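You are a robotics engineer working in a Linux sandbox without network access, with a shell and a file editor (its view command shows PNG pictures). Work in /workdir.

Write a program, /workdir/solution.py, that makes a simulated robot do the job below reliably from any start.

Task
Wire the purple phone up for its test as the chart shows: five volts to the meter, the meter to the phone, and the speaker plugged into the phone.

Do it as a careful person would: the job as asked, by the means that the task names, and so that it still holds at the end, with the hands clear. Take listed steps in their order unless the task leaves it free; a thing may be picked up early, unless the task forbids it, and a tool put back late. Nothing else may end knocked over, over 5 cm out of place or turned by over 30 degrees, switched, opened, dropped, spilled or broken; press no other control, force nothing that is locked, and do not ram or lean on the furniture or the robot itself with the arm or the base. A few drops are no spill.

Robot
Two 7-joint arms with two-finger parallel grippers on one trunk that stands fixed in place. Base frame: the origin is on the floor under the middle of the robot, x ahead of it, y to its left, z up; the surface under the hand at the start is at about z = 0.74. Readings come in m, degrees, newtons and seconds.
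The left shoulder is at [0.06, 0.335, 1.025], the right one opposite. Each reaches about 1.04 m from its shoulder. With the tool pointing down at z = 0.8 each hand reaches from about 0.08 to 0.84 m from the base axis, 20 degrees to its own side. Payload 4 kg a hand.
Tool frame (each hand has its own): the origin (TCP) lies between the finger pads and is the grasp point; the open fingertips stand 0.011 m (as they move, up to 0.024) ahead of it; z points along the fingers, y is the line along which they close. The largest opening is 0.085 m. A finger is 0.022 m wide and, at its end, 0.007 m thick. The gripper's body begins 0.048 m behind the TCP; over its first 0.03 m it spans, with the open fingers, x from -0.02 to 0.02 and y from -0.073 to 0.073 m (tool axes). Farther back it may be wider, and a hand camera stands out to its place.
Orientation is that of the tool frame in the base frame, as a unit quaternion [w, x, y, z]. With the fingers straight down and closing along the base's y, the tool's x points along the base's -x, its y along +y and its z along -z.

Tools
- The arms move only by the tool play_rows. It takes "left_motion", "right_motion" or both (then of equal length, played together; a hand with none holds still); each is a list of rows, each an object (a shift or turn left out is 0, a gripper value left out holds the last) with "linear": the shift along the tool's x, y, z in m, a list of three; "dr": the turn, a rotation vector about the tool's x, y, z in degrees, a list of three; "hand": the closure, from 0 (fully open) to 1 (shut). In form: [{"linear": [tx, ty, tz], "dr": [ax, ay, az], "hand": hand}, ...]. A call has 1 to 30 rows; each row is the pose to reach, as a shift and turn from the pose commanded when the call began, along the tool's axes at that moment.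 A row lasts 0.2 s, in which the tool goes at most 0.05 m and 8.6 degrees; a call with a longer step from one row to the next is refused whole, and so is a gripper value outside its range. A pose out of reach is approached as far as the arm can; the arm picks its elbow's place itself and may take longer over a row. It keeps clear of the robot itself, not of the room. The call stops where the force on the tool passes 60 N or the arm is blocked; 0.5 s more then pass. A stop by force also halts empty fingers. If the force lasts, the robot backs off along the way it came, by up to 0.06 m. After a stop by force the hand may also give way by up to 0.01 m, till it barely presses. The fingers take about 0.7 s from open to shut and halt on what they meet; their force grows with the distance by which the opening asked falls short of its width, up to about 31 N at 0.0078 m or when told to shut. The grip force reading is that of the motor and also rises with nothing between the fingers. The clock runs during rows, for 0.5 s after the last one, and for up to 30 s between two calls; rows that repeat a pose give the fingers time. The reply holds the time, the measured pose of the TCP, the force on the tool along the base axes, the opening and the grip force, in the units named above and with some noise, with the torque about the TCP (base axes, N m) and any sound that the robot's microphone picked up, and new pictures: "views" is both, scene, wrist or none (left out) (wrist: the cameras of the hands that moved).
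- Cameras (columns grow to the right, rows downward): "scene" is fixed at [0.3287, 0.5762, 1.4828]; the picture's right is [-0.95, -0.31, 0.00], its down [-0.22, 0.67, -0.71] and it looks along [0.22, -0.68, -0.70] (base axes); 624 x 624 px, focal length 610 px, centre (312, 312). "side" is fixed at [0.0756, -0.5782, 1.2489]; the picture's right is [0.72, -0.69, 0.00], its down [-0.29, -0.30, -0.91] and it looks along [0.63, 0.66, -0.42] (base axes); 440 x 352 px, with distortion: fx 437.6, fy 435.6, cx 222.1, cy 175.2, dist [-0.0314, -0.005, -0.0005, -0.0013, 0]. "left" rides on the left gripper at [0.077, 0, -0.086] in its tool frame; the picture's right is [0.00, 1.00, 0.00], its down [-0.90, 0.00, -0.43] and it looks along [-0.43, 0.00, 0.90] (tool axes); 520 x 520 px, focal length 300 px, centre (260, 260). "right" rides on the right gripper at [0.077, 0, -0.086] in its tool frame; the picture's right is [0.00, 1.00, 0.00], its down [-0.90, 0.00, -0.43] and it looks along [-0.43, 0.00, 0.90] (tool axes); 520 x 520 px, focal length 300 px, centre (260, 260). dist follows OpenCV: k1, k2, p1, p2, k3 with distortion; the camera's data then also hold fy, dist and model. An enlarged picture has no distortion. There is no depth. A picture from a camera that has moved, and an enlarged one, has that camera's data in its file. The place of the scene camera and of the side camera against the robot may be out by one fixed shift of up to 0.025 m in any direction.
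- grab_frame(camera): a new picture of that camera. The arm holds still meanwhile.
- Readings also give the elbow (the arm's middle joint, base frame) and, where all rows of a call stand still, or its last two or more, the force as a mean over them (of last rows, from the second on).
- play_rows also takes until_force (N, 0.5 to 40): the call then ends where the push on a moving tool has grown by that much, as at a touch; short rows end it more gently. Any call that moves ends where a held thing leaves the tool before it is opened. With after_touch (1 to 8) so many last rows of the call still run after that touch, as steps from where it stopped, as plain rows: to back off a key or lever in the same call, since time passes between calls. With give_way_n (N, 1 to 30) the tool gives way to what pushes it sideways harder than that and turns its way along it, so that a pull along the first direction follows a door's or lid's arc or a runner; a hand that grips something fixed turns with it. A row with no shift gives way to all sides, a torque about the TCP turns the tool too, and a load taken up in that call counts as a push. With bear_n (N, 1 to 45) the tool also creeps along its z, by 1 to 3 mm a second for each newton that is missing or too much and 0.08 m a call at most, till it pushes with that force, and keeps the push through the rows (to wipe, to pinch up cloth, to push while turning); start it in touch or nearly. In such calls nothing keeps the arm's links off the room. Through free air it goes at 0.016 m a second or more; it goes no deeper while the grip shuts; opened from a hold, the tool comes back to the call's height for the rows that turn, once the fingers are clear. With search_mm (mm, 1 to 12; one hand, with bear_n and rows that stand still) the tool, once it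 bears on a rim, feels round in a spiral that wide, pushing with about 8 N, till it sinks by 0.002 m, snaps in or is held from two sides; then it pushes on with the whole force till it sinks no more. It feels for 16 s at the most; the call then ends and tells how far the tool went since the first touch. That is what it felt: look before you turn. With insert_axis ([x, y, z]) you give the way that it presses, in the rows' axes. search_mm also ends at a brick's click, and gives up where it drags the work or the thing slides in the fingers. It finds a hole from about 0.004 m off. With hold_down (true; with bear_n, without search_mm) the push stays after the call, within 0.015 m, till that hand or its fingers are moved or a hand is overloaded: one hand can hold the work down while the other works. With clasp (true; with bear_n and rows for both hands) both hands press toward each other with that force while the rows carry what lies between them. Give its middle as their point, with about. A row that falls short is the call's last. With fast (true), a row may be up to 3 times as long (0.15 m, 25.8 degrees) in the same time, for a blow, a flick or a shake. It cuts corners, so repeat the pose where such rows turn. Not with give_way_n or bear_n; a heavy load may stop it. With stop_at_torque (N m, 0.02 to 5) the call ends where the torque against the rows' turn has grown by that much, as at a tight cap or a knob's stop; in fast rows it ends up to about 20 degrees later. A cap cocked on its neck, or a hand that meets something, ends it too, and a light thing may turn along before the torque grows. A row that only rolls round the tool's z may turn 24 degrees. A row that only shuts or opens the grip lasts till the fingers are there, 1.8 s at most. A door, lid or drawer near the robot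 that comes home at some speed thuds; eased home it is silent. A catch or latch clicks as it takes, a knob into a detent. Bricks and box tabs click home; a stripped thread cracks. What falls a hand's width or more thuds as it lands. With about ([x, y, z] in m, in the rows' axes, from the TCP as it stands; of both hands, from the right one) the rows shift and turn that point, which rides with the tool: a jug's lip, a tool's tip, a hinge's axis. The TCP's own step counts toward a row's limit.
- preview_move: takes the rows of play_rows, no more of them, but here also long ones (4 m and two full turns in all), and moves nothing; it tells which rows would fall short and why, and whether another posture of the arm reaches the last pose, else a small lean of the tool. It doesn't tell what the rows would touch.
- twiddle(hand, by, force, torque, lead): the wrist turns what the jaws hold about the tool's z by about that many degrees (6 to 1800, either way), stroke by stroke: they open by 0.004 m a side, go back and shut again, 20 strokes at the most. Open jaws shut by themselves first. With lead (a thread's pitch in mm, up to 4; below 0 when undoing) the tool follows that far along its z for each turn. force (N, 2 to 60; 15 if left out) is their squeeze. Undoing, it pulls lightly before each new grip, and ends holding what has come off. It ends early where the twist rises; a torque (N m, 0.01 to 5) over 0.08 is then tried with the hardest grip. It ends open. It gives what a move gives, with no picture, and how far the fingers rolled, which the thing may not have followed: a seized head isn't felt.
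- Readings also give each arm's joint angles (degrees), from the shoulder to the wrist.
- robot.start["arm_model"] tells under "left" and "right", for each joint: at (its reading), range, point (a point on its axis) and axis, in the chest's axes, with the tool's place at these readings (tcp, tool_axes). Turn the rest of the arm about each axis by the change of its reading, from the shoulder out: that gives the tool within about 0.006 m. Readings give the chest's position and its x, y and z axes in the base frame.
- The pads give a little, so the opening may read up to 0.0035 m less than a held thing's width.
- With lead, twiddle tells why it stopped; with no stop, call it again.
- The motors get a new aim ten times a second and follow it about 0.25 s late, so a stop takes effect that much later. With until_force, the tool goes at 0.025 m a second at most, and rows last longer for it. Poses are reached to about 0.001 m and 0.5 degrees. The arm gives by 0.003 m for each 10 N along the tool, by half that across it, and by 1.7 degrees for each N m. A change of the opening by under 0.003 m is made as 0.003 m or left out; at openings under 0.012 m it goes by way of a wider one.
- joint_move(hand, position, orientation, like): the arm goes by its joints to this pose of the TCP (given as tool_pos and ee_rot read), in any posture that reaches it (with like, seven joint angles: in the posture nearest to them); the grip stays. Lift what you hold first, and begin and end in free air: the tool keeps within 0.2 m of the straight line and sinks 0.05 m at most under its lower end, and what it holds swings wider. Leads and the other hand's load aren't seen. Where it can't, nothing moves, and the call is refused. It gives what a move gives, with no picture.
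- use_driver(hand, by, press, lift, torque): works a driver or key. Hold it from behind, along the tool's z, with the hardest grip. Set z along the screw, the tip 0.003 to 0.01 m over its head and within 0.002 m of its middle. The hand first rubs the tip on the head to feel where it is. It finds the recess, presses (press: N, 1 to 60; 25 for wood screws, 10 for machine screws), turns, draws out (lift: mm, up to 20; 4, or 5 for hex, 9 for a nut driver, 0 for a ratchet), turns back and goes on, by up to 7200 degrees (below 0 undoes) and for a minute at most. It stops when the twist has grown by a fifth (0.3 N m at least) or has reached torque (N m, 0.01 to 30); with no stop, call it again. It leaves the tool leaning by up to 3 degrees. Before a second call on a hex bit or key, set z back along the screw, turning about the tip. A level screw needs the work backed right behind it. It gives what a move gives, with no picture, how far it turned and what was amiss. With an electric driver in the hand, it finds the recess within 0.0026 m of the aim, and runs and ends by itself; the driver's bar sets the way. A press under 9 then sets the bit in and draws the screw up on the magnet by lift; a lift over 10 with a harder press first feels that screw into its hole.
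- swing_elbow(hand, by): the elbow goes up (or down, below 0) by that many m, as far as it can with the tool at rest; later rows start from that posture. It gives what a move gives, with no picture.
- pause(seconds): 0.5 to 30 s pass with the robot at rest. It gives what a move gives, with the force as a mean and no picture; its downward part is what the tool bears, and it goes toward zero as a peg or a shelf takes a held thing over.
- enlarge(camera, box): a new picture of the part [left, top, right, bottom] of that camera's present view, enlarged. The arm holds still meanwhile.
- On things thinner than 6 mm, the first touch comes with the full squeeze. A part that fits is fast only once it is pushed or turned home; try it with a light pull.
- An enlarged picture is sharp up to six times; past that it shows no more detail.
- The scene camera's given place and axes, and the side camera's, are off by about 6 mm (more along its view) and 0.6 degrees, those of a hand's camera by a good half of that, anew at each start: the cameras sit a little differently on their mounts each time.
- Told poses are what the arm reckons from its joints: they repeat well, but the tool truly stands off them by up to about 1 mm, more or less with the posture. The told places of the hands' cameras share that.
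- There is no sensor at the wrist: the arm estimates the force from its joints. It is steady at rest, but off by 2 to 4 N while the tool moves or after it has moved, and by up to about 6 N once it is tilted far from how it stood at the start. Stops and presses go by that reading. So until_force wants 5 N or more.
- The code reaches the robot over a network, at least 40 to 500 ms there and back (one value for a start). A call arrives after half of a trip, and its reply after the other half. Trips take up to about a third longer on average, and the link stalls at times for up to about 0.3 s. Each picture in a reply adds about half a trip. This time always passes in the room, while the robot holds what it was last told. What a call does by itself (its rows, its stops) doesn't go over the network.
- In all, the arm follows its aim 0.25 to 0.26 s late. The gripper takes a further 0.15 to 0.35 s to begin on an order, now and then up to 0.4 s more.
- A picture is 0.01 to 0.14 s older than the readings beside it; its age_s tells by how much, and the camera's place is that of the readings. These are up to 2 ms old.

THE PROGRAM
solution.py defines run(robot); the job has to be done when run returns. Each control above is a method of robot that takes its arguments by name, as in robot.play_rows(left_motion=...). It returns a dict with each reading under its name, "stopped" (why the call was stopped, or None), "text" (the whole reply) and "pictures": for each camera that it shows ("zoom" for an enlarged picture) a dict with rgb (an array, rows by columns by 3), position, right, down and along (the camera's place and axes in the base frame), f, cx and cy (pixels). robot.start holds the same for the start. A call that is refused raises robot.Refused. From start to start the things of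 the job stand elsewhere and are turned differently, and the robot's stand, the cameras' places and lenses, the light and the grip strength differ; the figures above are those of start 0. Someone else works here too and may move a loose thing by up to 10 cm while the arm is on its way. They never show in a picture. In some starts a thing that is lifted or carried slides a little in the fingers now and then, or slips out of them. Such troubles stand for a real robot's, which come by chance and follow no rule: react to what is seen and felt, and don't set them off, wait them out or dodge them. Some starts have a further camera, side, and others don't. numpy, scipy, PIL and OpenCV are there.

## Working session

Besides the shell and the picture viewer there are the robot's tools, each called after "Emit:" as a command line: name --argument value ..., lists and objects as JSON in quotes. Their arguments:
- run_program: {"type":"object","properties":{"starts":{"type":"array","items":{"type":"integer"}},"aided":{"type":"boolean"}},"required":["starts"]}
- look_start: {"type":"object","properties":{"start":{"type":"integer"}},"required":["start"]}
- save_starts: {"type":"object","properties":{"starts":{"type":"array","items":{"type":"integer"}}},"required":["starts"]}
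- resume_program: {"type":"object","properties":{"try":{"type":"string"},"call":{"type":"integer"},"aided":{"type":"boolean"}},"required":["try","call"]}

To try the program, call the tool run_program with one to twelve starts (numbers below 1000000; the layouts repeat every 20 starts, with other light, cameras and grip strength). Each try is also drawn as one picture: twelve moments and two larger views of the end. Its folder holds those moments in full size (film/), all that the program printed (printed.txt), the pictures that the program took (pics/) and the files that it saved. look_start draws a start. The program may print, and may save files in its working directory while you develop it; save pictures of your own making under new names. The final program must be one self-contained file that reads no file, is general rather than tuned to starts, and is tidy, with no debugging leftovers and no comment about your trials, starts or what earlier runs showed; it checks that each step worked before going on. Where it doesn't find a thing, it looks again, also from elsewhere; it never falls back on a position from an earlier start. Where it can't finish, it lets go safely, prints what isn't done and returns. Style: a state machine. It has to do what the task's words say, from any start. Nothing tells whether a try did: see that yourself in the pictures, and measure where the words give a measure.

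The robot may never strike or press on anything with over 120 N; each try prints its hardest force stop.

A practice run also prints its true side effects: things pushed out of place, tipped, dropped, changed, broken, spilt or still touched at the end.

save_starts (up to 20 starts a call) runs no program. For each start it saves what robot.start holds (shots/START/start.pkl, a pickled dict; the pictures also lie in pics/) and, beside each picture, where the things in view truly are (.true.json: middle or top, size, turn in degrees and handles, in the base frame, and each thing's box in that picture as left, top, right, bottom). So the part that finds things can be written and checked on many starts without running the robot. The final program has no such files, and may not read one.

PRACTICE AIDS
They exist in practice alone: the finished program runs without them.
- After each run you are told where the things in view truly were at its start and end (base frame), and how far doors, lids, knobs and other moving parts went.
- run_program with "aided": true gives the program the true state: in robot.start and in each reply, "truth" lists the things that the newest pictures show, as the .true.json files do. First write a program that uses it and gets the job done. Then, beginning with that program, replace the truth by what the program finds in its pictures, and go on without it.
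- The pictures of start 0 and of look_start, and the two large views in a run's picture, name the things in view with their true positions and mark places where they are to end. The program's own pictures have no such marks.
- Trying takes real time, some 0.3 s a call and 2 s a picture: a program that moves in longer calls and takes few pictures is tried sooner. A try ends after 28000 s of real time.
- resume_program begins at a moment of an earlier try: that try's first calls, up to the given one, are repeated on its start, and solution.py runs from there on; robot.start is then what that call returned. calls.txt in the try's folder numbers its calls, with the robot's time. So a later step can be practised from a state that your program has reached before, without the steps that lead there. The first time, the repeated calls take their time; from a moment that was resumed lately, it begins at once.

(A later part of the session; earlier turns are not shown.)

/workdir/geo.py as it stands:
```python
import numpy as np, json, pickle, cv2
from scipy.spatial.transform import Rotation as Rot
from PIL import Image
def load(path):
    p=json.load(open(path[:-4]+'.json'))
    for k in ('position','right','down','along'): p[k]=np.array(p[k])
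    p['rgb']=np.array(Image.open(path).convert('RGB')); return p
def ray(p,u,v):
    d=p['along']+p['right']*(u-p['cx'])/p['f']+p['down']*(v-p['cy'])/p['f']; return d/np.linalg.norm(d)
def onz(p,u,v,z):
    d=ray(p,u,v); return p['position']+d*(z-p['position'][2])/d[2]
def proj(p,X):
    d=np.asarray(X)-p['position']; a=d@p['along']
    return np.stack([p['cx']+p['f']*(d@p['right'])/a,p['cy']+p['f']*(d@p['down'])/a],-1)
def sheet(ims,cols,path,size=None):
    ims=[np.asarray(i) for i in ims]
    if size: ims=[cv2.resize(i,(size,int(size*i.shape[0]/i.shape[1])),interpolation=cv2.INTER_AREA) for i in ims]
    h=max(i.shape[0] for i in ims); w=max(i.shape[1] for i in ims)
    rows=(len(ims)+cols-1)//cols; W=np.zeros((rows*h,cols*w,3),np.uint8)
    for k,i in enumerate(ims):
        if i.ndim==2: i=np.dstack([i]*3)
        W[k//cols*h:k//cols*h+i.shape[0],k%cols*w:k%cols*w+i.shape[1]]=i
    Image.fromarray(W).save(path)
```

View /workdir/v/a.png

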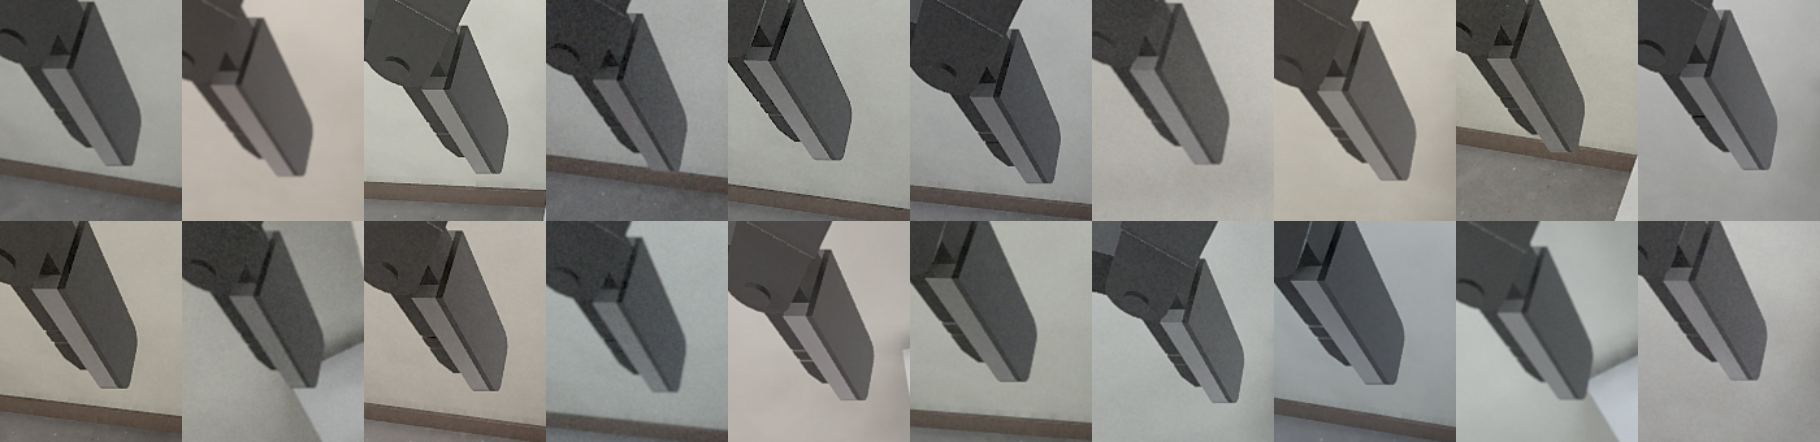

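```bash
cd /workdir; mkdir -p parts; cat > parts/a_base.py <<'E'
"""Wires the purple phone up for its test: 5 V -> meter IN, meter OUT -> phone USB, speaker -> jack."""
import itertools
from dataclasses import dataclass

import cv2
import numpy as np
from scipy import ndimage
from scipy.optimize import least_squares
from scipy.spatial.transform import Rotation as Rot

MM = 0.001
UP = np.array([0.0, 0.0, 1.0])
NOMINAL_TABLE = 0.74


class Trouble(Exception):
    """A step did not work out; the message says what was seen or felt."""


# ---------------------------------------------------------------- geometry

def heading(yaw):
    return np.array([np.cos(np.radians(yaw)), np.sin(np.radians(yaw)), 0.0])


def yaw_of(v):
    return float(np.degrees(np.arctan2(v[1], v[0])))


def wrap(angle):
    return (angle + 180.0) % 360.0 - 180.0


def unit(v):
    return v / np.linalg.norm(v, axis=-1, keepdims=True)


def turn(yaw, pitch=0.0, roll=0.0):
    return Rot.from_euler("ZYX", [yaw, pitch, roll], degrees=True).as_matrix()


def angle_between(a, b):
    return float(np.degrees(Rot.from_matrix(a.T @ b).magnitude()))


def tool_turn(yaw, tilt):
    """Fingers down and leaning their tips ahead by tilt, with the camera trailing."""
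    return turn(yaw) @ turn(0.0, 180.0 - tilt)


def grid(*axes):
    return np.stack(np.meshgrid(*axes, indexing="ij"), -1)


@dataclass
class Pose:
    p: np.ndarray
    R: np.ndarray

    def __matmul__(self, other):
        return Pose(self.p + self.R @ other.p, self.R @ other.R)

    def inverse(self):
        return Pose(-self.R.T @ self.p, self.R.T)

    def out(self, points):
        return np.asarray(points) @ self.R.T + self.p

    def into(self, points):
        return (np.asarray(points) - self.p) @ self.R

    def shifted(self, shift):
        return Pose(self.p + shift, self.R)

    def nudged(self, step):
        """The pose after a shift (mm) and a turn (degrees) along its own axes."""
        step = np.asarray(step, float)
        return self @ Pose(step[:3] * MM, Rot.from_rotvec(step[3:], degrees=True).as_matrix())

    def towards(self, other, share):
        way = Rot.from_matrix(self.R.T @ other.R).as_rotvec()
        return Pose(self.p + share * (other.p - self.p), self.R @ Rot.from_rotvec(share * way).as_matrix())

    @property
    def yaw(self):
        return yaw_of(self.R[:, 0])


class View:
    """A picture with its camera."""

    def __init__(self, picture, correction=None):
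        axes = np.column_stack([picture["right"], picture["down"], picture["along"]])
        self.told = Pose(np.array(picture["position"], float), Rot.from_matrix(axes).as_matrix())
        self.pose = self.told @ correction if correction else self.told
        self.f = float(picture["f"])
        self.centre = np.array([picture["cx"], picture["cy"]]) - 0.5
        self.rgb = np.asarray(picture["rgb"], np.float32)

    def project(self, points):
        local = self.pose.into(points)
        return self.centre + self.f * local[..., :2] / np.maximum(local[..., 2:], 1e-3)

    def ray(self, pixel):
        flat = (np.asarray(pixel, float) - self.centre) / self.f
        return unit(np.concatenate([flat, np.ones_like(flat[..., :1])], -1) @ self.pose.R.T)

    def at_height(self, pixel, z):
        ray = self.ray(pixel)
        return self.pose.p + ray * (z - self.pose.p[2]) / np.minimum(ray[..., 2:], -1e-3)

    def scale(self, point):
        """Pixels to the metre at that point."""
        return self.f / self.pose.into(point)[2]


def sample(image, pixels, outside=0.0):
    """Interpolated values of a one-channel image at an array of (column, row) places."""
    return ndimage.map_coordinates(image, [pixels[..., 1], pixels[..., 0]], order=1, cval=outside)


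def blur(image, sigma):
    return cv2.GaussianBlur(image, (0, 0), sigma)


def triangulate(views, pixels):
    """The point nearest to the rays, and its largest distance from them."""
    across = [np.eye(3) - np.outer(r, r) for r in (v.ray(p) for v, p in zip(views, pixels))]
    point = np.linalg.solve(sum(across), sum(a @ v.pose.p for a, v in zip(across, views)))
    return point, max(np.linalg.norm(a @ (point - v.pose.p)) for a, v in zip(across, views))


# ---------------------------------------------------------------- the arms

class Kinematics:
    """One arm's joints, for choosing postures that stay clear of their limits."""

    def __init__(self, start, name):
        model = start["arm_model"][name]
        chest = Pose(np.array(start["chest position"]), np.array(start["chest axes"]).T)
        self.side = 1.0 if name == "left" else -1.0
        self.zero = np.array(model["at"])
        self.limits = np.array(model["range"])
        self.points = chest.out(model["point"])
        self.axes = unit(np.array(model["axis"]) @ chest.R.T)
        self.tool = Pose(chest.out(model["tcp"]),
                         Rot.from_matrix(chest.R @ np.array(model["tool_axes"]).T).as_matrix())

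    def forward(self, joints):
        turns = Rot.from_rotvec(self.axes * (joints - self.zero)[:, None], degrees=True).as_matrix()
        link, points, axes = Pose(np.zeros(3), np.eye(3)), [], []
        for point, axis, rotation in zip(self.points, self.axes, turns):
            points.append(link.out(point))
            axes.append(link.R @ axis)
            link = link @ Pose(point - rotation @ point, rotation)
        return link @ self.tool, np.array(points), np.array(axes)

    def swivel(self, points):
        """How far the elbow is swung outward from the top, in degrees, with its two directions."""
        reach = unit(points[5] - points[1])
        top = unit(UP - reach * reach[2])
        outward = np.cross(top, reach) * self.side
        elbow = points[3] - points[1]
        return np.degrees(np.arctan2(elbow @ outward, elbow @ top)), top, outward

    def solve(self, pose, swivel):
        """Joint angles for that pose and elbow swivel, or None where it is out of reach."""
        joints = np.array([0.0, 50.0, -55.0, 90.0, 55.0, 55.0, 130.0])
        bearing = yaw_of(pose.p - self.points[1])
        joints[0] = -self.side * bearing - 25.0
        joints[6] += self.side * (bearing - yaw_of(np.cross(pose.R[:, 1], UP)))
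        for _ in range(40):
            tool, points, axes = self.forward(joints)
            now, top, outward = self.swivel(points)
            error = np.r_[(pose.p - tool.p) * 4, Rot.from_matrix(pose.R @ tool.R.T).as_rotvec(),
                          np.radians(swivel - now) * 0.3]
            if np.abs(error).max() < 0.004:
                return wrap(joints)
            sideways = outward * np.cos(np.radians(now)) - top * np.sin(np.radians(now))
            elbow = np.cross(axes, points[3] - points) * (np.arange(7) < 3)[:, None]
            wrist = np.cross(axes, points[5] - points) * (np.arange(7) < 5)[:, None]
            jacobian = np.vstack([np.cross(axes, tool.p - points).T * 4, axes.T, (elbow - 0.6 * wrist) @ sideways * 1.3])
            step = jacobian.T @ np.linalg.solve(jacobian @ jacobian.T + 1e-3 * np.eye(7), error)
            joints = joints + np.degrees(step) / max(1.0, np.abs(step).max() / 0.4)
        return None

    def margin(self, joints):
        """Degrees left to the nearest limit; a nearly straight elbow counts as one."""
        return min((joints - self.limits[:, 0]).min(), (self.limits[:, 1] - joints).min(), joints[3] - 18.0)
E
cat > parts/b_arm.py <<'E'


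class Link:
    """The robot with its newest readings."""

    def __init__(self, robot):
        self.robot = robot
        self.reply = robot.start

    def call(self, control, **arguments):
        try:
            reply = getattr(self.robot, control)(**arguments)
        except self.robot.Refused as refusal:
            raise Trouble(f"{control} was refused: {refusal}") from refusal
        if "left_tool_pos" in reply:
            self.reply = reply
        return reply


class Arm:
    """One arm with its gripper and its camera."""

    FULL_OPENING = 0.085
    PICTURE = 520

    def __init__(self, link, name):
        self.link, self.name = link, name
        self.model = Kinematics(link.robot.start, name)
        self.told_mount = self.pose.inverse() @ View(link.robot.start["pictures"][name]).told
        self.mount = self.told_mount

    def reading(self, what):
        return self.link.reply[f"{self.name}_{what}"]

    @property
    def pose(self):
        w, x, y, z = self.reading("ee_rot")
        return Pose(np.array(self.reading("tool_pos"), float), Rot.from_quat([x, y, z, w]).as_matrix())

    @property
    def joints(self):
        return np.array(self.reading("joint angles"), float)

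    @property
    def opening(self):
        return self.reading("gripper_width")

    def play(self, rows, **options):
        return self.link.call("play_rows", **{f"{self.name}_motion": rows}, **options)

    def rows_through(self, poses, step):
        """Rows from where the tool is through those poses, none longer than step."""
        start = last = self.pose
        rows = []
        for pose in poses:
            length = max(np.linalg.norm(pose.p - last.p) / step, angle_between(last.R, pose.R) / min(8.0, 400 * step))
            count = int(length) + 1
            for share in np.arange(1, count + 1) / count:
                row = start.inverse() @ last.towards(pose, share)
                rows.append({"linear": row.p.tolist(), "dr": Rot.from_matrix(row.R).as_rotvec(degrees=True).tolist()})
            last = pose
        return rows

    def move(self, *poses, step=0.045, opening=None):
        """Moves through the poses in straight lines, and checks that the last one was reached."""
        rows = self.rows_through(poses, step)
        if len(rows) > 30:
            stages = [[pose] for pose in poses] if len(poses) > 1 else [[self.pose.towards(poses[0], 0.5)], poses]
            for stage in stages:
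                self.move(*stage, step=step, opening=opening)
            return
        if opening is not None:
            rows[0]["hand"] = self.closure(opening)
        reply = self.play(rows)
        if reply["stopped"]:
            raise Trouble(f"the {self.name} arm {reply['stopped']}")
        if np.linalg.norm(self.pose.p - poses[-1].p) > 6 * MM or angle_between(self.pose.R, poses[-1].R) > 3:
            raise Trouble(f"the {self.name} arm fell short of its aim")

    def settle(self, pose):
        """Takes out what is left between the tool and that pose."""
        for _ in range(2):
            if np.linalg.norm(self.pose.p - pose.p) > 0.5 * MM or angle_between(self.pose.R, pose.R) > 0.6:
                self.move(pose)

    def closure(self, opening):
        return float(np.clip(1.0 - opening / self.FULL_OPENING, 0.0, 1.0))

    def grip(self, opening):
        self.play([{"hand": self.closure(opening)}] * 2)

    def take_posture(self, pose, joints):
        x, y, z, w = Rot.from_matrix(pose.R).as_quat()
        self.link.call("joint_move", hand=self.name, position=pose.p.tolist(),
                       orientation=[w, x, y, z], like=joints.tolist())

    def view(self, picture):
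        return View(picture, self.told_mount.inverse() @ self.mount)

    def look(self, point=None, span=None):
        """A picture: the whole view, or enlarged to span metres round a point."""
        if point is None:
            return self.view(self.link.call("grab_frame", camera=self.name)["pictures"][self.name])
        local = (self.pose @ self.mount).into(point)
        focal = self.link.robot.start["pictures"][self.name]["f"]
        size = int(np.clip(focal * span / local[2], self.PICTURE / 6 + 1, self.PICTURE - 2))
        corner = self.PICTURE / 2 + focal * local[:2] / local[2] - size / 2
        left, top = (int(c) for c in np.clip(corner, 0, self.PICTURE - size))
        reply = self.link.call("enlarge", camera=self.name, box=[left, top, left + size, top + size])
        return self.view(reply["pictures"]["zoom"])

    def aim(self, point, yaw, tilt, distance, below=0.0):
        """The tool pose from which the camera sees that point, below degrees to the free side of its axis."""
        camera = Pose(np.zeros(3), tool_turn(yaw, tilt)) @ self.mount
        sight = camera.R @ [0.0, -np.sin(np.radians(below)), np.cos(np.radians(below))]
        return Pose(point - distance * sight - camera.p, tool_turn(yaw, tilt))
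E
cat > dev.py <<'E'
import sys,glob
src=''.join(open(f).read() for f in sorted(glob.glob('/workdir/parts/*.py')))
exec(compile(src,'/workdir/all.py','exec')); open('/workdir/all.py','w').write(src)
E
cat > mk.sh <<'E'
#!/bin/bash
# mk.sh [extra files]: builds solution.py
cd /workdir; cat parts/*.py "$@" > solution.py
E
chmod +x mk.sh
python3 - <<'E'
from dev import *
import pickle,time
s=pickle.load(open('shots/0/start.pkl','rb'))
for h in ('left','right'):
    k=Kinematics(s,h)
    for p,yaw,tilt in [((.4,.25*k.side,1.15),0,0),((.572,.259,.765),-38,10),((.72,.16,.8),-6,10),((.57,.16,.83),-6,30),((.35,.17,.765),37,10),((.69,-.156,.765),30,10),((.42,-.08,.765),-17,10),((.42,.08,.765),120,0),((.42,.08,.765),-120,0)]:
        t=time.time(); q=k.solve(Pose(np.array(p),tool_turn(yaw,tilt)),45); print(p,yaw,None if q is None else (q.round(),k.margin(q).round()),round(time.time()-t,3))
E
```

```text
(0.4, 0.25, 1.15) 0 (array([-45.,  28., -95.,  81.,  28., 100., 135.]), np.float64(17.0)) 0.003
(0.572, 0.259, 0.765) -38 (array([-27.,  59., -55., 100.,  62.,  45., 163.]), np.float64(12.0)) 0.001
(0.72, 0.16, 0.8) -6 (array([ -4.,  66., -49.,  60.,  53.,  63., 143.]), np.float64(32.0)) 0.001
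(0.57, 0.16, 0.83) -6 (array([-15.,  52., -60., 116.,  99.,  50.,  81.]), np.float64(29.0)) 0.001
(0.35, 0.17, 0.765) 37 (array([ -2.,  53., -60., 130.,  80.,  55.,  28.]), np.float64(15.0)) 0.001
(0.69, -0.156, 0.765) 30 None 0.009
(0.42, -0.08, 0.765) -17 (array([ 22.,  60., -53.,  94.,  68.,  55.,  95.]), np.float64(51.0)) 0.001
(0.42, 0.08, 0.765) 120 (array([  1.,  57., -56., 107.,  61.,  53., -27.]), np.float64(38.0)) 0.001
(0.42, 0.08, 0.765) -120 (array([   1.,   57.,  -56.,  107.,   61.,   53., -147.]), np.float64(28.0)) 0.001
(0.4, -0.25, 1.15) 0 (array([-45.,  28., -95.,  81.,  28., 100., 135.]), np.float64(17.0)) 0.001
(0.572, 0.259, 0.765) -38 None 0.008
(0.72, 0.16, 0.8) -6 None 0.009
(0.57, 0.16, 0.83) -6 (array([ 35.,  66., -49.,  64.,  79.,  71.,  82.]), np.float64(46.0)) 0.001
(0.35, 0.17, 0.765) 37 (array([ 35.,  62., -52.,  87.,  66.,  55., 109.]), np.float64(58.0)) 0.001
(0.69, -0.156, 0.765) 30 (array([ -7.,  67., -49.,  69.,  53.,  56., 165.]), np.float64(10.0)) 0.001
(0.42, -0.08, 0.765) -17 (array([  5.,  56., -57., 113.,  75.,  55.,  59.]), np.float64(32.0)) 0.001
(0.42, 0.08, 0.765) 120 (array([  22.,   62.,  -52.,   83.,   53.,   61., -146.]), np.float64(29.0)) 0.001
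(0.42, 0.08, 0.765) -120 (array([ 22.,  62., -52.,  83.,  53.,  61., -26.]), np.float64(56.0)) 0.001
```

Emit:
save_starts --starts '[20,21,22,23,24,25,26,27,28,29,30,31,32,33,34,35,36,37,38,39]'

```text
shots/20: start.pkl, pics/000_scene.true.json, pics/000_right.true.json, pics/000_left.true.json, pics/000_side.true.json
shots/21: start.pkl, pics/000_scene.true.json, pics/000_right.true.json, pics/000_left.true.json, pics/000_side.true.json
shots/22: start.pkl, pics/000_scene.true.json, pics/000_right.true.json, pics/000_left.true.json, pics/000_side.true.json
shots/23: start.pkl, pics/000_scene.true.json, pics/000_right.true.json, pics/000_left.true.json, pics/000_side.true.json
shots/24: start.pkl, pics/000_scene.true.json, pics/000_right.true.json, pics/000_left.true.json, pics/000_side.true.json
shots/25: start.pkl, pics/000_scene.true.json, pics/000_right.true.json, pics/000_left.true.json, pics/000_side.true.json
shots/26: start.pkl, pics/000_scene.true.json, pics/000_right.true.json, pics/000_left.true.json, pics/000_side.true.json
shots/27: start.pkl, pics/000_scene.true.json, pics/000_right.true.json, pics/000_left.true.json, pics/000_side.true.json
shots/28: start.pkl, pics/000_scene.true.json, pics/000_right.true.json, pics/000_left.true.json, pics/000_side.true.json
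shots/29: start.pkl, pics/000_scene.true.json, pics/000_right.true.json, pics/000_left.true.json, pics/000_side.true.json
shots/30: start.pkl, pics/000_scene.true.json, pics/000_right.true.json, pics/000_left.true.json, pics/000_side.true.json
shots/31: start.pkl, pics/000_scene.true.json, pics/000_right.true.json, pics/000_left.true.json, pics/000_side.true.json
shots/32: start.pkl, pics/000_scene.true.json, pics/000_right.true.json, pics/000_left.true.json, pics/000_side.true.json
shots/33: start.pkl, pics/000_scene.true.json, pics/000_right.true.json, pics/000_left.true.json, pics/000_side.true.json
shots/34: start.pkl, pics/000_scene.true.json, pics/000_right.true.json, pics/000_left.true.json, pics/000_side.true.json
shots/35: start.pkl, pics/000_scene.true.json, pics/000_right.true.json, pics/000_left.true.json, pics/000_side.true.json
shots/36: start.pkl, pics/000_scene.true.json, pics/000_right.true.json, pics/000_left.true.json, pics/000_side.true.json
shots/37: start.pkl, pics/000_scene.true.json, pics/000_right.true.json, pics/000_left.true.json, pics/000_side.true.json
shots/38: start.pkl, pics/000_scene.true.json, pics/000_right.true.json, pics/000_left.true.json, pics/000_side.true.json
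shots/39: start.pkl, pics/000_scene.true.json, pics/000_right.true.json, pics/000_left.true.json, pics/000_side.true.json
```

```bash
cd /workdir; python3 - <<'E'
from geo import *
np.set_printoptions(suppress=True,precision=2,linewidth=170)
ims=[]
for i in range(40):
  s=pickle.load(open(f'shots/{i}/start.pkl','rb'))
  best=None
  for h in ('left','right'):
    p=s['pictures'][h]
    for t in json.load(open(f'shots/{i}/pics/000_{h}.true.json'))['things']:
        if t['name']=='narrow white plug' and 'box' in t:
            uv=proj(p,t['centre']); 
            if 60<uv[0]<460 and 60<uv[1]<300 and (best is None or (i%2==0)): best=(p,uv,t)
  if best is None: continue
  p,uv,t=best; u,v=uv.astype(int); c=p['rgb'][v-55:v+55,u-55:u+55]
  tab=np.median(c.reshape(-1,3),0); w=c[47:63,47:63].reshape(-1,3).astype(float); w=w[np.argsort(-w.sum(1))[:20]].mean(0)
  if i<40: print(i,tab,(w/tab),end=' | ' if i%3 else '\n')
  ims.append(cv2.resize(c[::-1,::-1],None,fx=1.7,fy=1.7))
sheet(ims,10,'v/a.png')
E
```

```text
0 [162. 158. 157.] [1.41 1.37 1.3 ]
1 [221. 211. 209.] [1.15 1.17 1.15] | 2 [157. 161. 164.] [1.41 1.37 1.31] | 3 [168. 174. 181.] [1.41 1.37 1.3 ]
4 [135. 143. 148.] [1.45 1.39 1.32] | 5 [161. 168. 179.] [1.47 1.42 1.35] | 6 [183. 182. 185.] [1.34 1.32 1.25]
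8 [246. 237. 227.] [1.04 1.08 1.12] | 9 [213. 216. 224.] [1.16 1.15 1.12]
10 [150. 148. 145.] [1.45 1.42 1.36] | 11 [146. 148. 148.] [1.42 1.39 1.32] | 12 [187. 183. 183.] [1.32 1.32 1.27]
13 [123. 135. 140.] [1.56 1.48 1.41] | 14 [164. 163. 165.] [1.39 1.37 1.3 ] | 15 [155. 169. 174.] [1.42 1.37 1.3 ]
16 [175. 194. 208.] [1.38 1.31 1.23] | 17 [180. 193. 202.] [1.39 1.32 1.26] | 18 [214. 218. 222.] [1.19 1.17 1.15]
19 [197. 199. 210.] [1.29 1.28 1.21] | 20 [167. 164. 163.] [1.51 1.53 1.52] | 21 [175. 184. 197.] [1.38 1.33 1.26]
22 [170. 175. 179.] [1.41 1.37 1.31] | 23 [192. 187. 183.] [1.33 1.32 1.27] | 24 [150. 146. 141.] [1.51 1.48 1.41]
25 [162. 159. 152.] [1.43 1.4  1.35] | 26 [174. 174. 177.] [1.37 1.34 1.27] | 28 [189. 191. 191.] [1.35 1.31 1.27] | 29 [180. 185. 193.] [1.34 1.3  1.24] | 30 [178. 176. 171.] [1.39 1.36 1.31]
31 [159. 162. 162.] [1.42 1.39 1.33] | 32 [171. 169. 167.] [1.37 1.34 1.28] | 33 [134. 131. 131.] [1.51 1.47 1.38]
34 [220. 215. 213.] [1.16 1.19 1.19] | 35 [144. 144. 143.] [1.4  1.36 1.29] | 36 [153. 151. 151.] [1.42 1.4  1.32]
37 [211. 213. 209.] [1.21 1.2  1.22] | 38 [161. 156. 151.] [1.33 1.31 1.24] | 39 [184. 178. 171.] [1.34 1.34 1.3 ]
```

View /workdir/v/a.png

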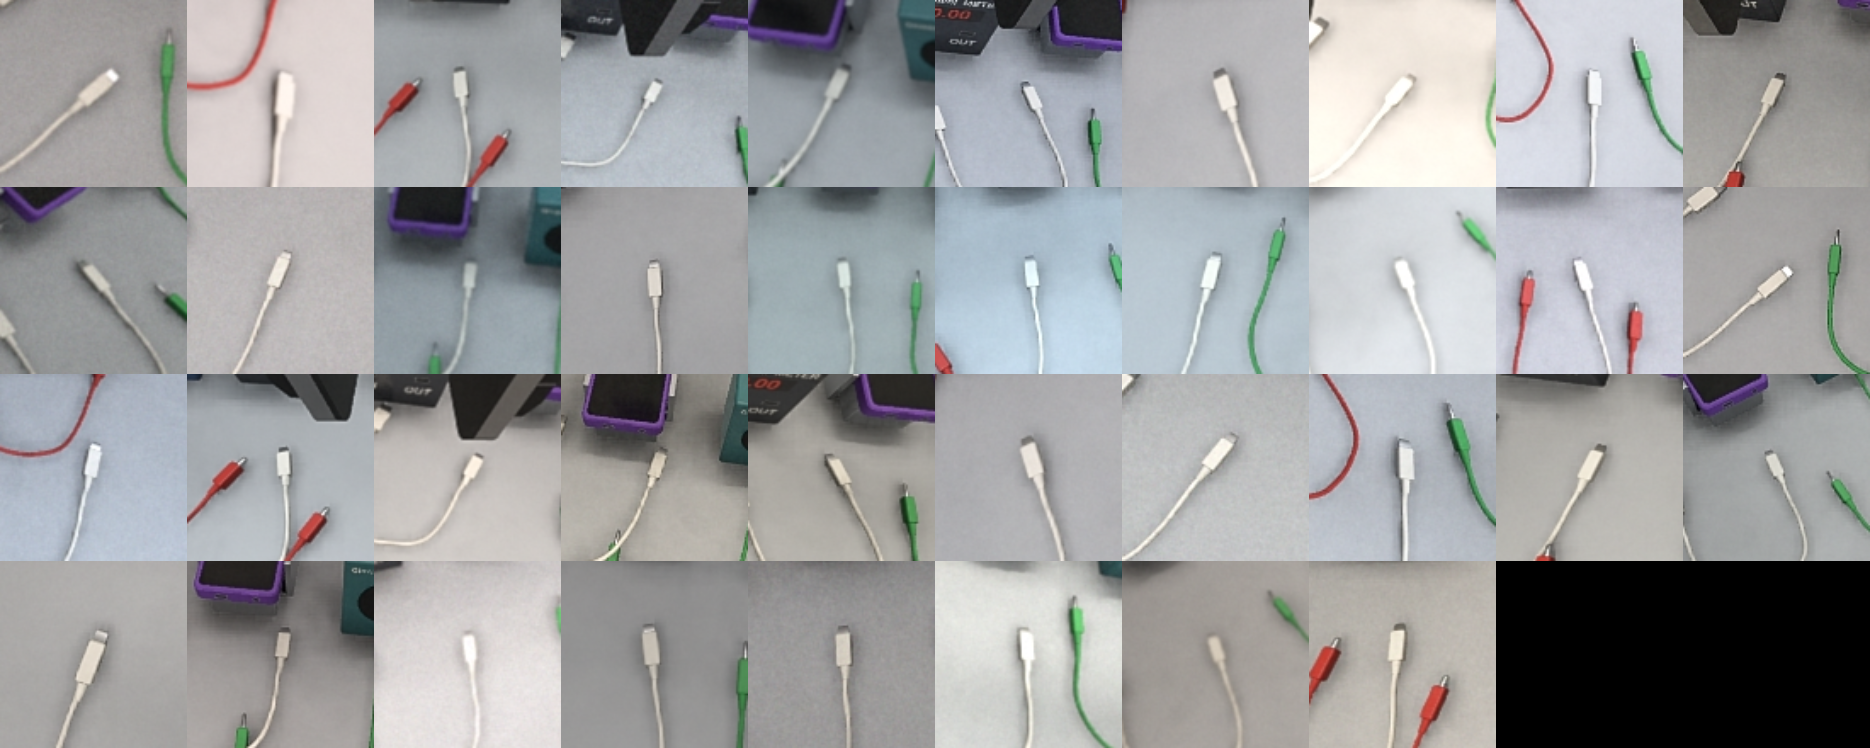

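```bash
cd /workdir; cat > parts/c_colour.py <<'E'


# ---------------------------------------------------------------- colours

HUES = {"red": 0, "green": 128, "teal": 184, "blue": 214, "purple": 272}


def bench_colour(view):
    """The colour of the bare bench: the commonest light, nearly grey one in view."""
    pixels = view.rgb[::4, ::4].reshape(-1, 3)
    light = pixels.mean(1)
    grey = (np.ptp(pixels, axis=1) < 0.25 * light) & (light > 0.6 * np.percentile(light, 90))
    return np.median(pixels[grey] if grey.sum() > 50 else pixels, axis=0)


def hue_mask(view, colour, cast):
    """Where the picture, freed of the camera's colour cast, has that colour."""
    hue, saturation, value = cv2.split(cv2.cvtColor(blur(view.rgb, 1.0) / cast * cast.mean(), cv2.COLOR_RGB2HSV))
    return (np.abs(wrap(hue - HUES[colour])) < 15) & (saturation > 0.3) & (saturation * value > 18)


def find_device(views, colour, height):
    """Roughly where the middle of the device of that colour is, or None."""
    best, most = None, 0.0
    for view in views:
        mask = hue_mask(view, colour, bench_colour(view)).astype(np.uint8)
        count, labels = cv2.connectedComponents(cv2.dilate(mask, np.ones((5, 5), np.uint8)))
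        for label in range(1, count):
            outline = cv2.convexHull(np.argwhere((labels == label) & (mask > 0))[:, ::-1].astype(np.int32))
            moments = cv2.moments(outline)
            if moments["m00"] < 100:
                continue
            middle = view.at_height(np.array([moments["m10"], moments["m01"]]) / moments["m00"], height)
            area = moments["m00"] / view.scale(middle) ** 2
            cut = outline.min() < 2 or outline.max() > len(mask) - 3
            weight = area * view.scale(middle) ** 0.5 * (0.3 if cut else 1.0)
            if 0.3 < middle[0] < 1.0 and abs(middle[1]) < 0.55 and 0.002 < area < 0.04 and weight > most:
                best, most = middle, weight
    return best
E
cat > exp1.py <<'E'

import pickle
def run(robot):
    link=Link(robot); L,R=Arm(link,'left'),Arm(link,'right'); D={}
    def keep(tag,arm,v):
        D[tag]=dict(arm=arm.name,rgb=v.rgb.astype(np.uint8),told=(v.told.p,v.told.R),f=v.f,centre=v.centre,tool=(arm.pose.p,arm.pose.R),opening=arm.opening,truth=link.reply.get('truth'),mount=(arm.told_mount.p,arm.told_mount.R)); return v
    def things(arm):
        return robot.grab_frame(camera=arm.name)['truth']
    try:
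        views=[]
        for a,y in ((L,.19),(R,-.15)):
            P=Pose(np.array([.42,y,1.05]),tool_turn(0,20)); a.take_posture(P,a.model.solve(P,45))
        T={}
        for a in (L,R):
            views.append(keep(a.name+'_over',a,a.look()))
            for t in link.reply['truth']: T[(t['name'],tuple(t['centre']))]=t
            for s in (-1,1): keep(f'{a.name}_pad{s}',a,a.look(a.pose.out([.008,s*.046,-.008]),.05))
            a.grip(.025); keep(f'{a.name}_pad0',a,a.look(a.pose.out([.011,0,.004]),.058)); a.grip(.085)
        sup,pho,spk=(find_device(views,c,.785) for c in ('blue','purple','teal')); print(sup,pho,spk)
        yaw=yaw_of(sup-spk)-90; n=heading(yaw); l=heading(yaw+90); print(yaw)
        fs,fp=sup-n*.03,pho-n*.062; fm=fs+.46*(fp-fs)
        park={L:Pose(np.array([.36,.36,1.05]),tool_turn(-10,10)),R:Pose(np.array([.36,-.36,1.05]),tool_turn(10,10))}
        L.move(park[L])
        for a,name,F in ((R,'phone',fp),(L,'meter',fm),(L,'supply',fs)):
            if name=='meter': R.move(park[R])
            F[2]=.783
            for k,(dy,dist,span) in enumerate(((20,.2,.15),(-20,.2,.15))):
                a.move(a.aim(F,yaw+dy,22,dist)); keep(f'{name}_{k}',a,a.look(F,span)); D[f'{name}_{k}']['F']=F; D[f'{name}_{k}']['yaw']=yaw
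            a.move(a.aim(F,yaw,25,.165)); keep(f'{name}_2',a,a.look(F,.1))
        a=L
        for name,a in (('narrow white plug',R),('green jack plug',R),('wide white plug',L),('red barrel plug',L)):
            o=L if a is R else R
            o.move(o.pose.shifted(UP*(1.0-o.pose.p[2])),park[o])
            t=min((t for t in T.values() if t['name']==name),key=lambda t:t['centre'][0]); c=np.array(t['centre']); py=t['yaw']+90
            a.move(a.pose.shifted(UP*(.93-a.pose.p[2])))
            for k,dy in enumerate((15,-15)):
                a.move(a.aim(c,np.clip(py,-20,15)+dy,10,.24,8),opening=.085); keep(f'{name}_{k}',a,a.look(c,.12))
        t=min((t for t in things(a) if t['name']==name),key=lambda t:np.linalg.norm(t['centre']-c)); print('moved',np.array(t['centre'])-c); c=np.array(t['centre']); py=t['yaw']+90
        Rt=tool_turn(py,10); corner=c-heading(py)*.0138; corner[2]=.741; G=Pose(corner-Rt@[.011,0,.0245],Rt)
        a.move(G.shifted(UP*.03),opening=.022); a.settle(G.shifted(UP*.03)); keep('hover',a,a.look(c,.06))
        a.move(G); a.grip(0); print('w',a.opening,a.reading('gripper_force'))
        for k,d in enumerate(([0,0,0],[0,0,.04],[-.03,0,.04],[-.03,-.05,.04],[-.03,.05,.04],[-.06,0,.06],[-.03,0,.04],[-.03,0,.04])):
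            try: a.move(G.shifted(np.array(d)))
            except Trouble as e: print(e)
            keep(f'held_{k}',a,a.look(a.pose.out([0,0,.02]),.05))
            t=min((t for t in link.reply['truth'] if t['name']==name),key=lambda t:np.linalg.norm(t['centre']-a.pose.p))
            print('held',k,link.reply['time_s'],(turn(py).T@(t['centre']-a.pose.p)*1000).round(1),t['yaw']+90-py,t['tilt'],a.opening,[l for l in link.reply['text'].split('\n') if 'heard' in l])
    finally:
        pickle.dump(D,open('data.pkl','wb'))
E
./mk.sh exp1.py
```

```text
(no output)
```

Emit:
run_program --starts '[1,8]' --aided true

```text
start 1: the program ran to its end; ended at 83 s after 80 calls; force stops 0; side effects: tr red b is still touched; picture: runs/007_start1/film.png
truly, at the start (base frame, m): red lead middle [0.482, 0.136, 0.746]; red barrel plug middle [0.572, 0.147, 0.745], turned -115.0 degrees; red barrel plug middle [0.53, 0.056, 0.745], turned -115.0 degrees; white lead middle [0.378, 0.154, 0.742]; wide white plug middle [0.471, 0.177, 0.744], turned -109.0 degrees; narrow white plug middle [0.434, 0.079, 0.744], turned -109.0 degrees; green lead middle [0.447, -0.164, 0.743]; green jack plug middle [0.499, -0.117, 0.745], turned -94.0 degrees; yellow foam pad middle [0.376, -0.349, 0.744], turned -87.0 degrees; silver pressure plate middle [0.541, -0.347, 0.745], turned -89.0 degrees
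truly, at the end (base frame, m): red lead middle [0.458, 0.128, 0.761]; red barrel plug middle [0.559, 0.143, 0.747], turned -100.0 degrees; red barrel plug middle [0.5, 0.057, 0.787], turned -115.0 degrees; white lead middle [0.378, 0.154, 0.742]; wide white plug middle [0.471, 0.178, 0.744], turned -109.0 degrees; narrow white plug middle [0.434, 0.079, 0.744], turned -109.0 degrees; green lead middle [0.447, -0.164, 0.743]; green jack plug middle [0.499, -0.117, 0.745], turned -94.0 degrees; yellow foam pad middle [0.376, -0.349, 0.744], turned -87.0 degrees; green rubber bed middle [0.377, -0.444, 0.744], turned -91.0 degrees; silver pressure plate middle [0.541, -0.347, 0.745], turned -89.0 degrees; gold phone body middle [0.542, -0.442, 0.744], turned -88.0 degrees; screen press middle [0.469, -0.563, 0.775], turned -89.0 degrees
[0.58646888 0.2261246  0.785     ] [ 0.60361866 -0.0582664   0.785     ] [ 0.59688807 -0.20051134  0.785     ]
1.3989853510345682
moved [0. 0. 0.]
w 0.0111 32.6
held 0 74.3 [  7.4   0.6 -20.8] 0.0 91 0.0111 []
held 1 75.5 [  7.7   1.  -21.4] 0.0 91 0.0107 []
held 2 76.6 [  7.5   0.9 -21.4] 0.0 91 0.0107 []
held 3 77.8 [  7.1   0.7 -21.1] 0.0 90 0.0107 []
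held 4 79.2 [  7.4   0.4 -21.5] 0.0 90 0.0107 []
held 5 80.4 [  7.1   0.7 -21.4] 0.0 90 0.0107 []
held 6 81.4 [  7.1   1.2 -21. ] 0.0 90 0.0107 []
held 7 82.4 [  7.3   1.2 -21.1] 0.0 90 0.0107 []

start 8: the program ran to its end; ended at 85 s after 81 calls; force stops 0; side effects: tr red a is still touched; picture: runs/007_start8/film.png
truly, at the start (base frame, m): red lead middle [0.598, 0.2, 0.742]; red barrel plug middle [0.669, 0.26, 0.745], turned -83.0 degrees; red barrel plug middle [0.681, 0.16, 0.745], turned -83.0 degrees; white lead middle [0.537, 0.082, 0.742]; wide white plug middle [0.632, 0.083, 0.744], turned -123.0 degrees; narrow white plug middle [0.574, -0.005, 0.744], turned -123.0 degrees; green lead middle [0.559, -0.153, 0.743]; green jack plug middle [0.617, -0.099, 0.745], turned -106.0 degrees; yellow foam pad middle [0.45, -0.338, 0.744], turned -99.0 degrees; silver pressure plate middle [0.612, -0.369, 0.745], turned -101.0 degrees
truly, at the end (base frame, m): red lead middle [0.574, 0.206, 0.759]; red barrel plug middle [0.639, 0.26, 0.786], turned -83.0 degrees; red barrel plug middle [0.662, 0.176, 0.746], turned -80.0 degrees; white lead middle [0.537, 0.082, 0.742]; wide white plug middle [0.632, 0.083, 0.744], turned -123.0 degrees; narrow white plug middle [0.574, -0.005, 0.744], turned -123.0 degrees; green lead middle [0.559, -0.153, 0.743]; green jack plug middle [0.617, -0.099, 0.745], turned -106.0 degrees; yellow foam pad middle [0.45, -0.338, 0.744], turned -99.0 degrees; green rubber bed middle [0.433, -0.431, 0.744], turned -103.0 degrees; screen press middle [0.499, -0.566, 0.775], turned -101.0 degrees; silver pressure plate middle [0.612, -0.369, 0.745], turned -101.0 degrees; gold phone body middle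 [0.595, -0.462, 0.744], turned -100.0 degrees
[0.78183691 0.20090774 0.785     ] [ 0.75187215 -0.10101681  0.785     ] [ 0.69885174 -0.2247825   0.785     ]
-11.031040859087156
moved [0. 0. 0.]
w 0.0107 36.9
held 0 77.9 [  7.1   0.  -21.2] 0.0 90 0.0107 []
held 1 78.8 [  7.    0.3 -20.8] 0.0 90 0.0107 []
held 2 79.7 [  6.9  -0.1 -21.1] 0.0 90 0.0107 []
held 3 80.8 [  7.    0.2 -21.3] 0.0 90 0.0107 []
held 4 82.1 [  6.9   0.2 -21.9] 0.0 90 0.0107 []
held 5 83.2 [  7.3  -0.1 -21.6] 0.0 90 0.0107 []
held 6 84.1 [  7.2   0.3 -21.4] 0.0 90 0.0107 []
held 7 85.0 [  7.3  -0.1 -21.5] 0.0 90 0.0107 []
```

```bash
cd /workdir; ls runs parts; cat > dd.py <<'E'
from dev import *
from geo import sheet
import pickle, glob
np.set_printoptions(suppress=True,precision=4,linewidth=170)
def mkview(d,corr=None):
    R=d['told'][1]; v=View(dict(rgb=d['rgb'],position=d['told'][0],right=R[:,0],down=R[:,1],along=R[:,2],f=d['f'],cx=d['centre'][0]+.5,cy=d['centre'][1]+.5),corr); return v
def data(pattern='*'):
    for f in sorted(glob.glob(f'/workdir/runs/{pattern}/data.pkl')): yield f.split('/')[-2],pickle.load(open(f,'rb'))
def lab(i,t):
    i=np.ascontiguousarray(np.clip(i,0,255).astype('uint8')[::-1,::-1]); cv2.putText(i,t,(3,22),0,.8,(255,255,0),2); return i
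E
python3 - <<'E'
from dd import *
ims=[]
for n,D in data('007*'):
    for k in ['left_over','right_over','left_pad1','left_pad0','phone_0','meter_1','supply_2','narrow white plug_0','wide white plug_1','held_1']:
        ims.append(lab(D[k]['rgb'],k))
sheet(ims,5,'v/a.png',370)
E
```

```text
parts:
a_base.py
b_arm.py
c_colour.py

runs:
002_start0
003_start0
004_start0
005_start0
007_start1
007_start8
```

View /workdir/v/a.png

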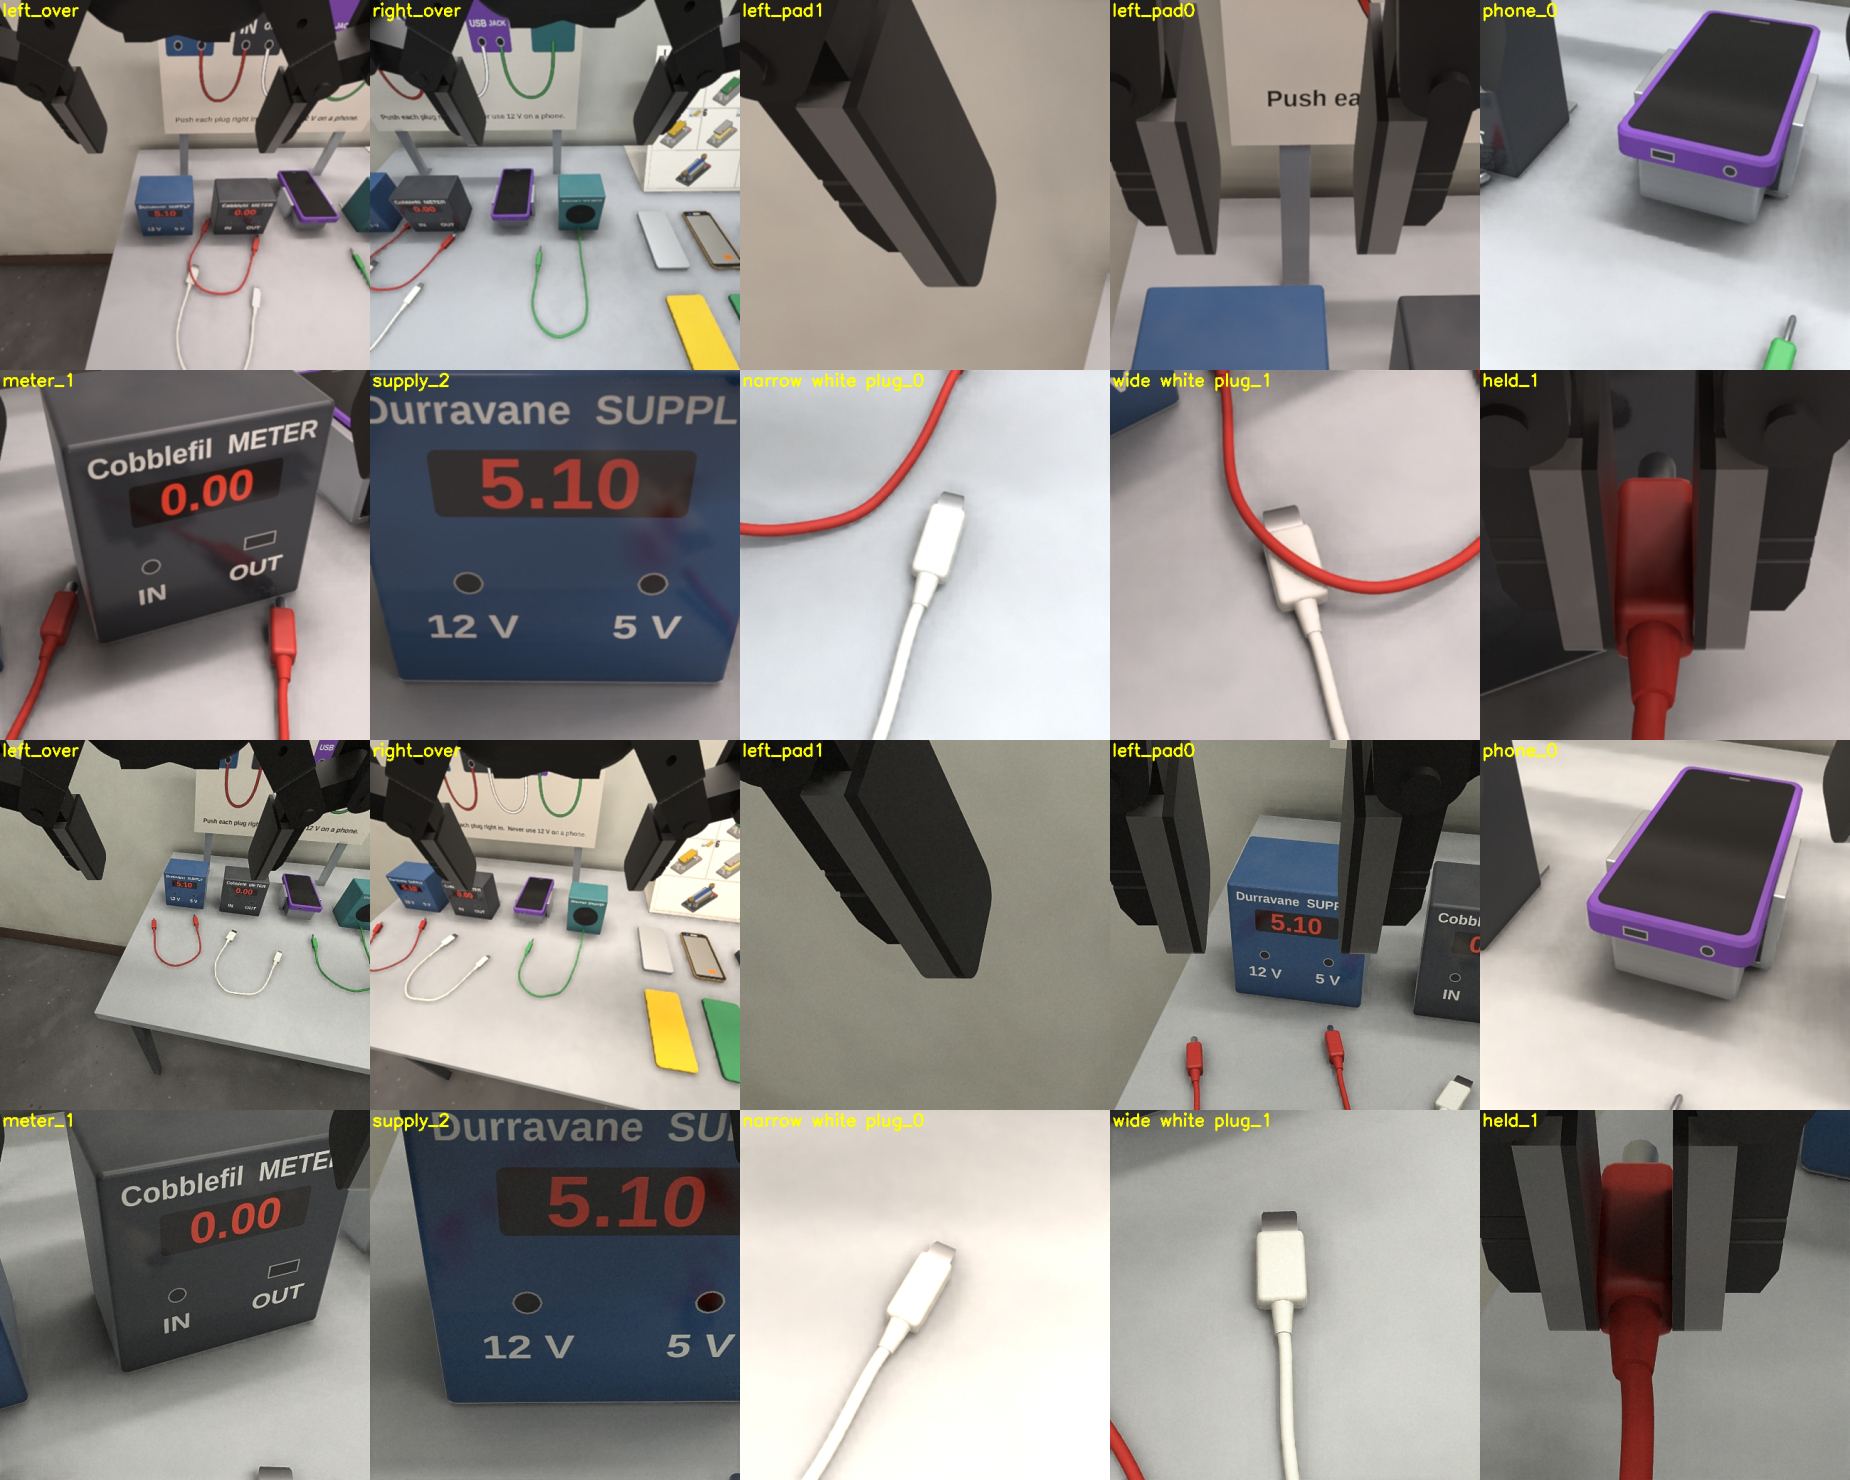

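```bash
cd /workdir; python3 - <<'E'
s=open('exp1.py').read()
s=s.replace("import pickle\n","import pickle,builtins\nLOG=open('log.txt','w')\ndef print(*a): builtins.print(*a,file=LOG,flush=True)\n")
open('exp1.py','w').write(s)
E
./mk.sh exp1.py
```

```text
(no output)
```

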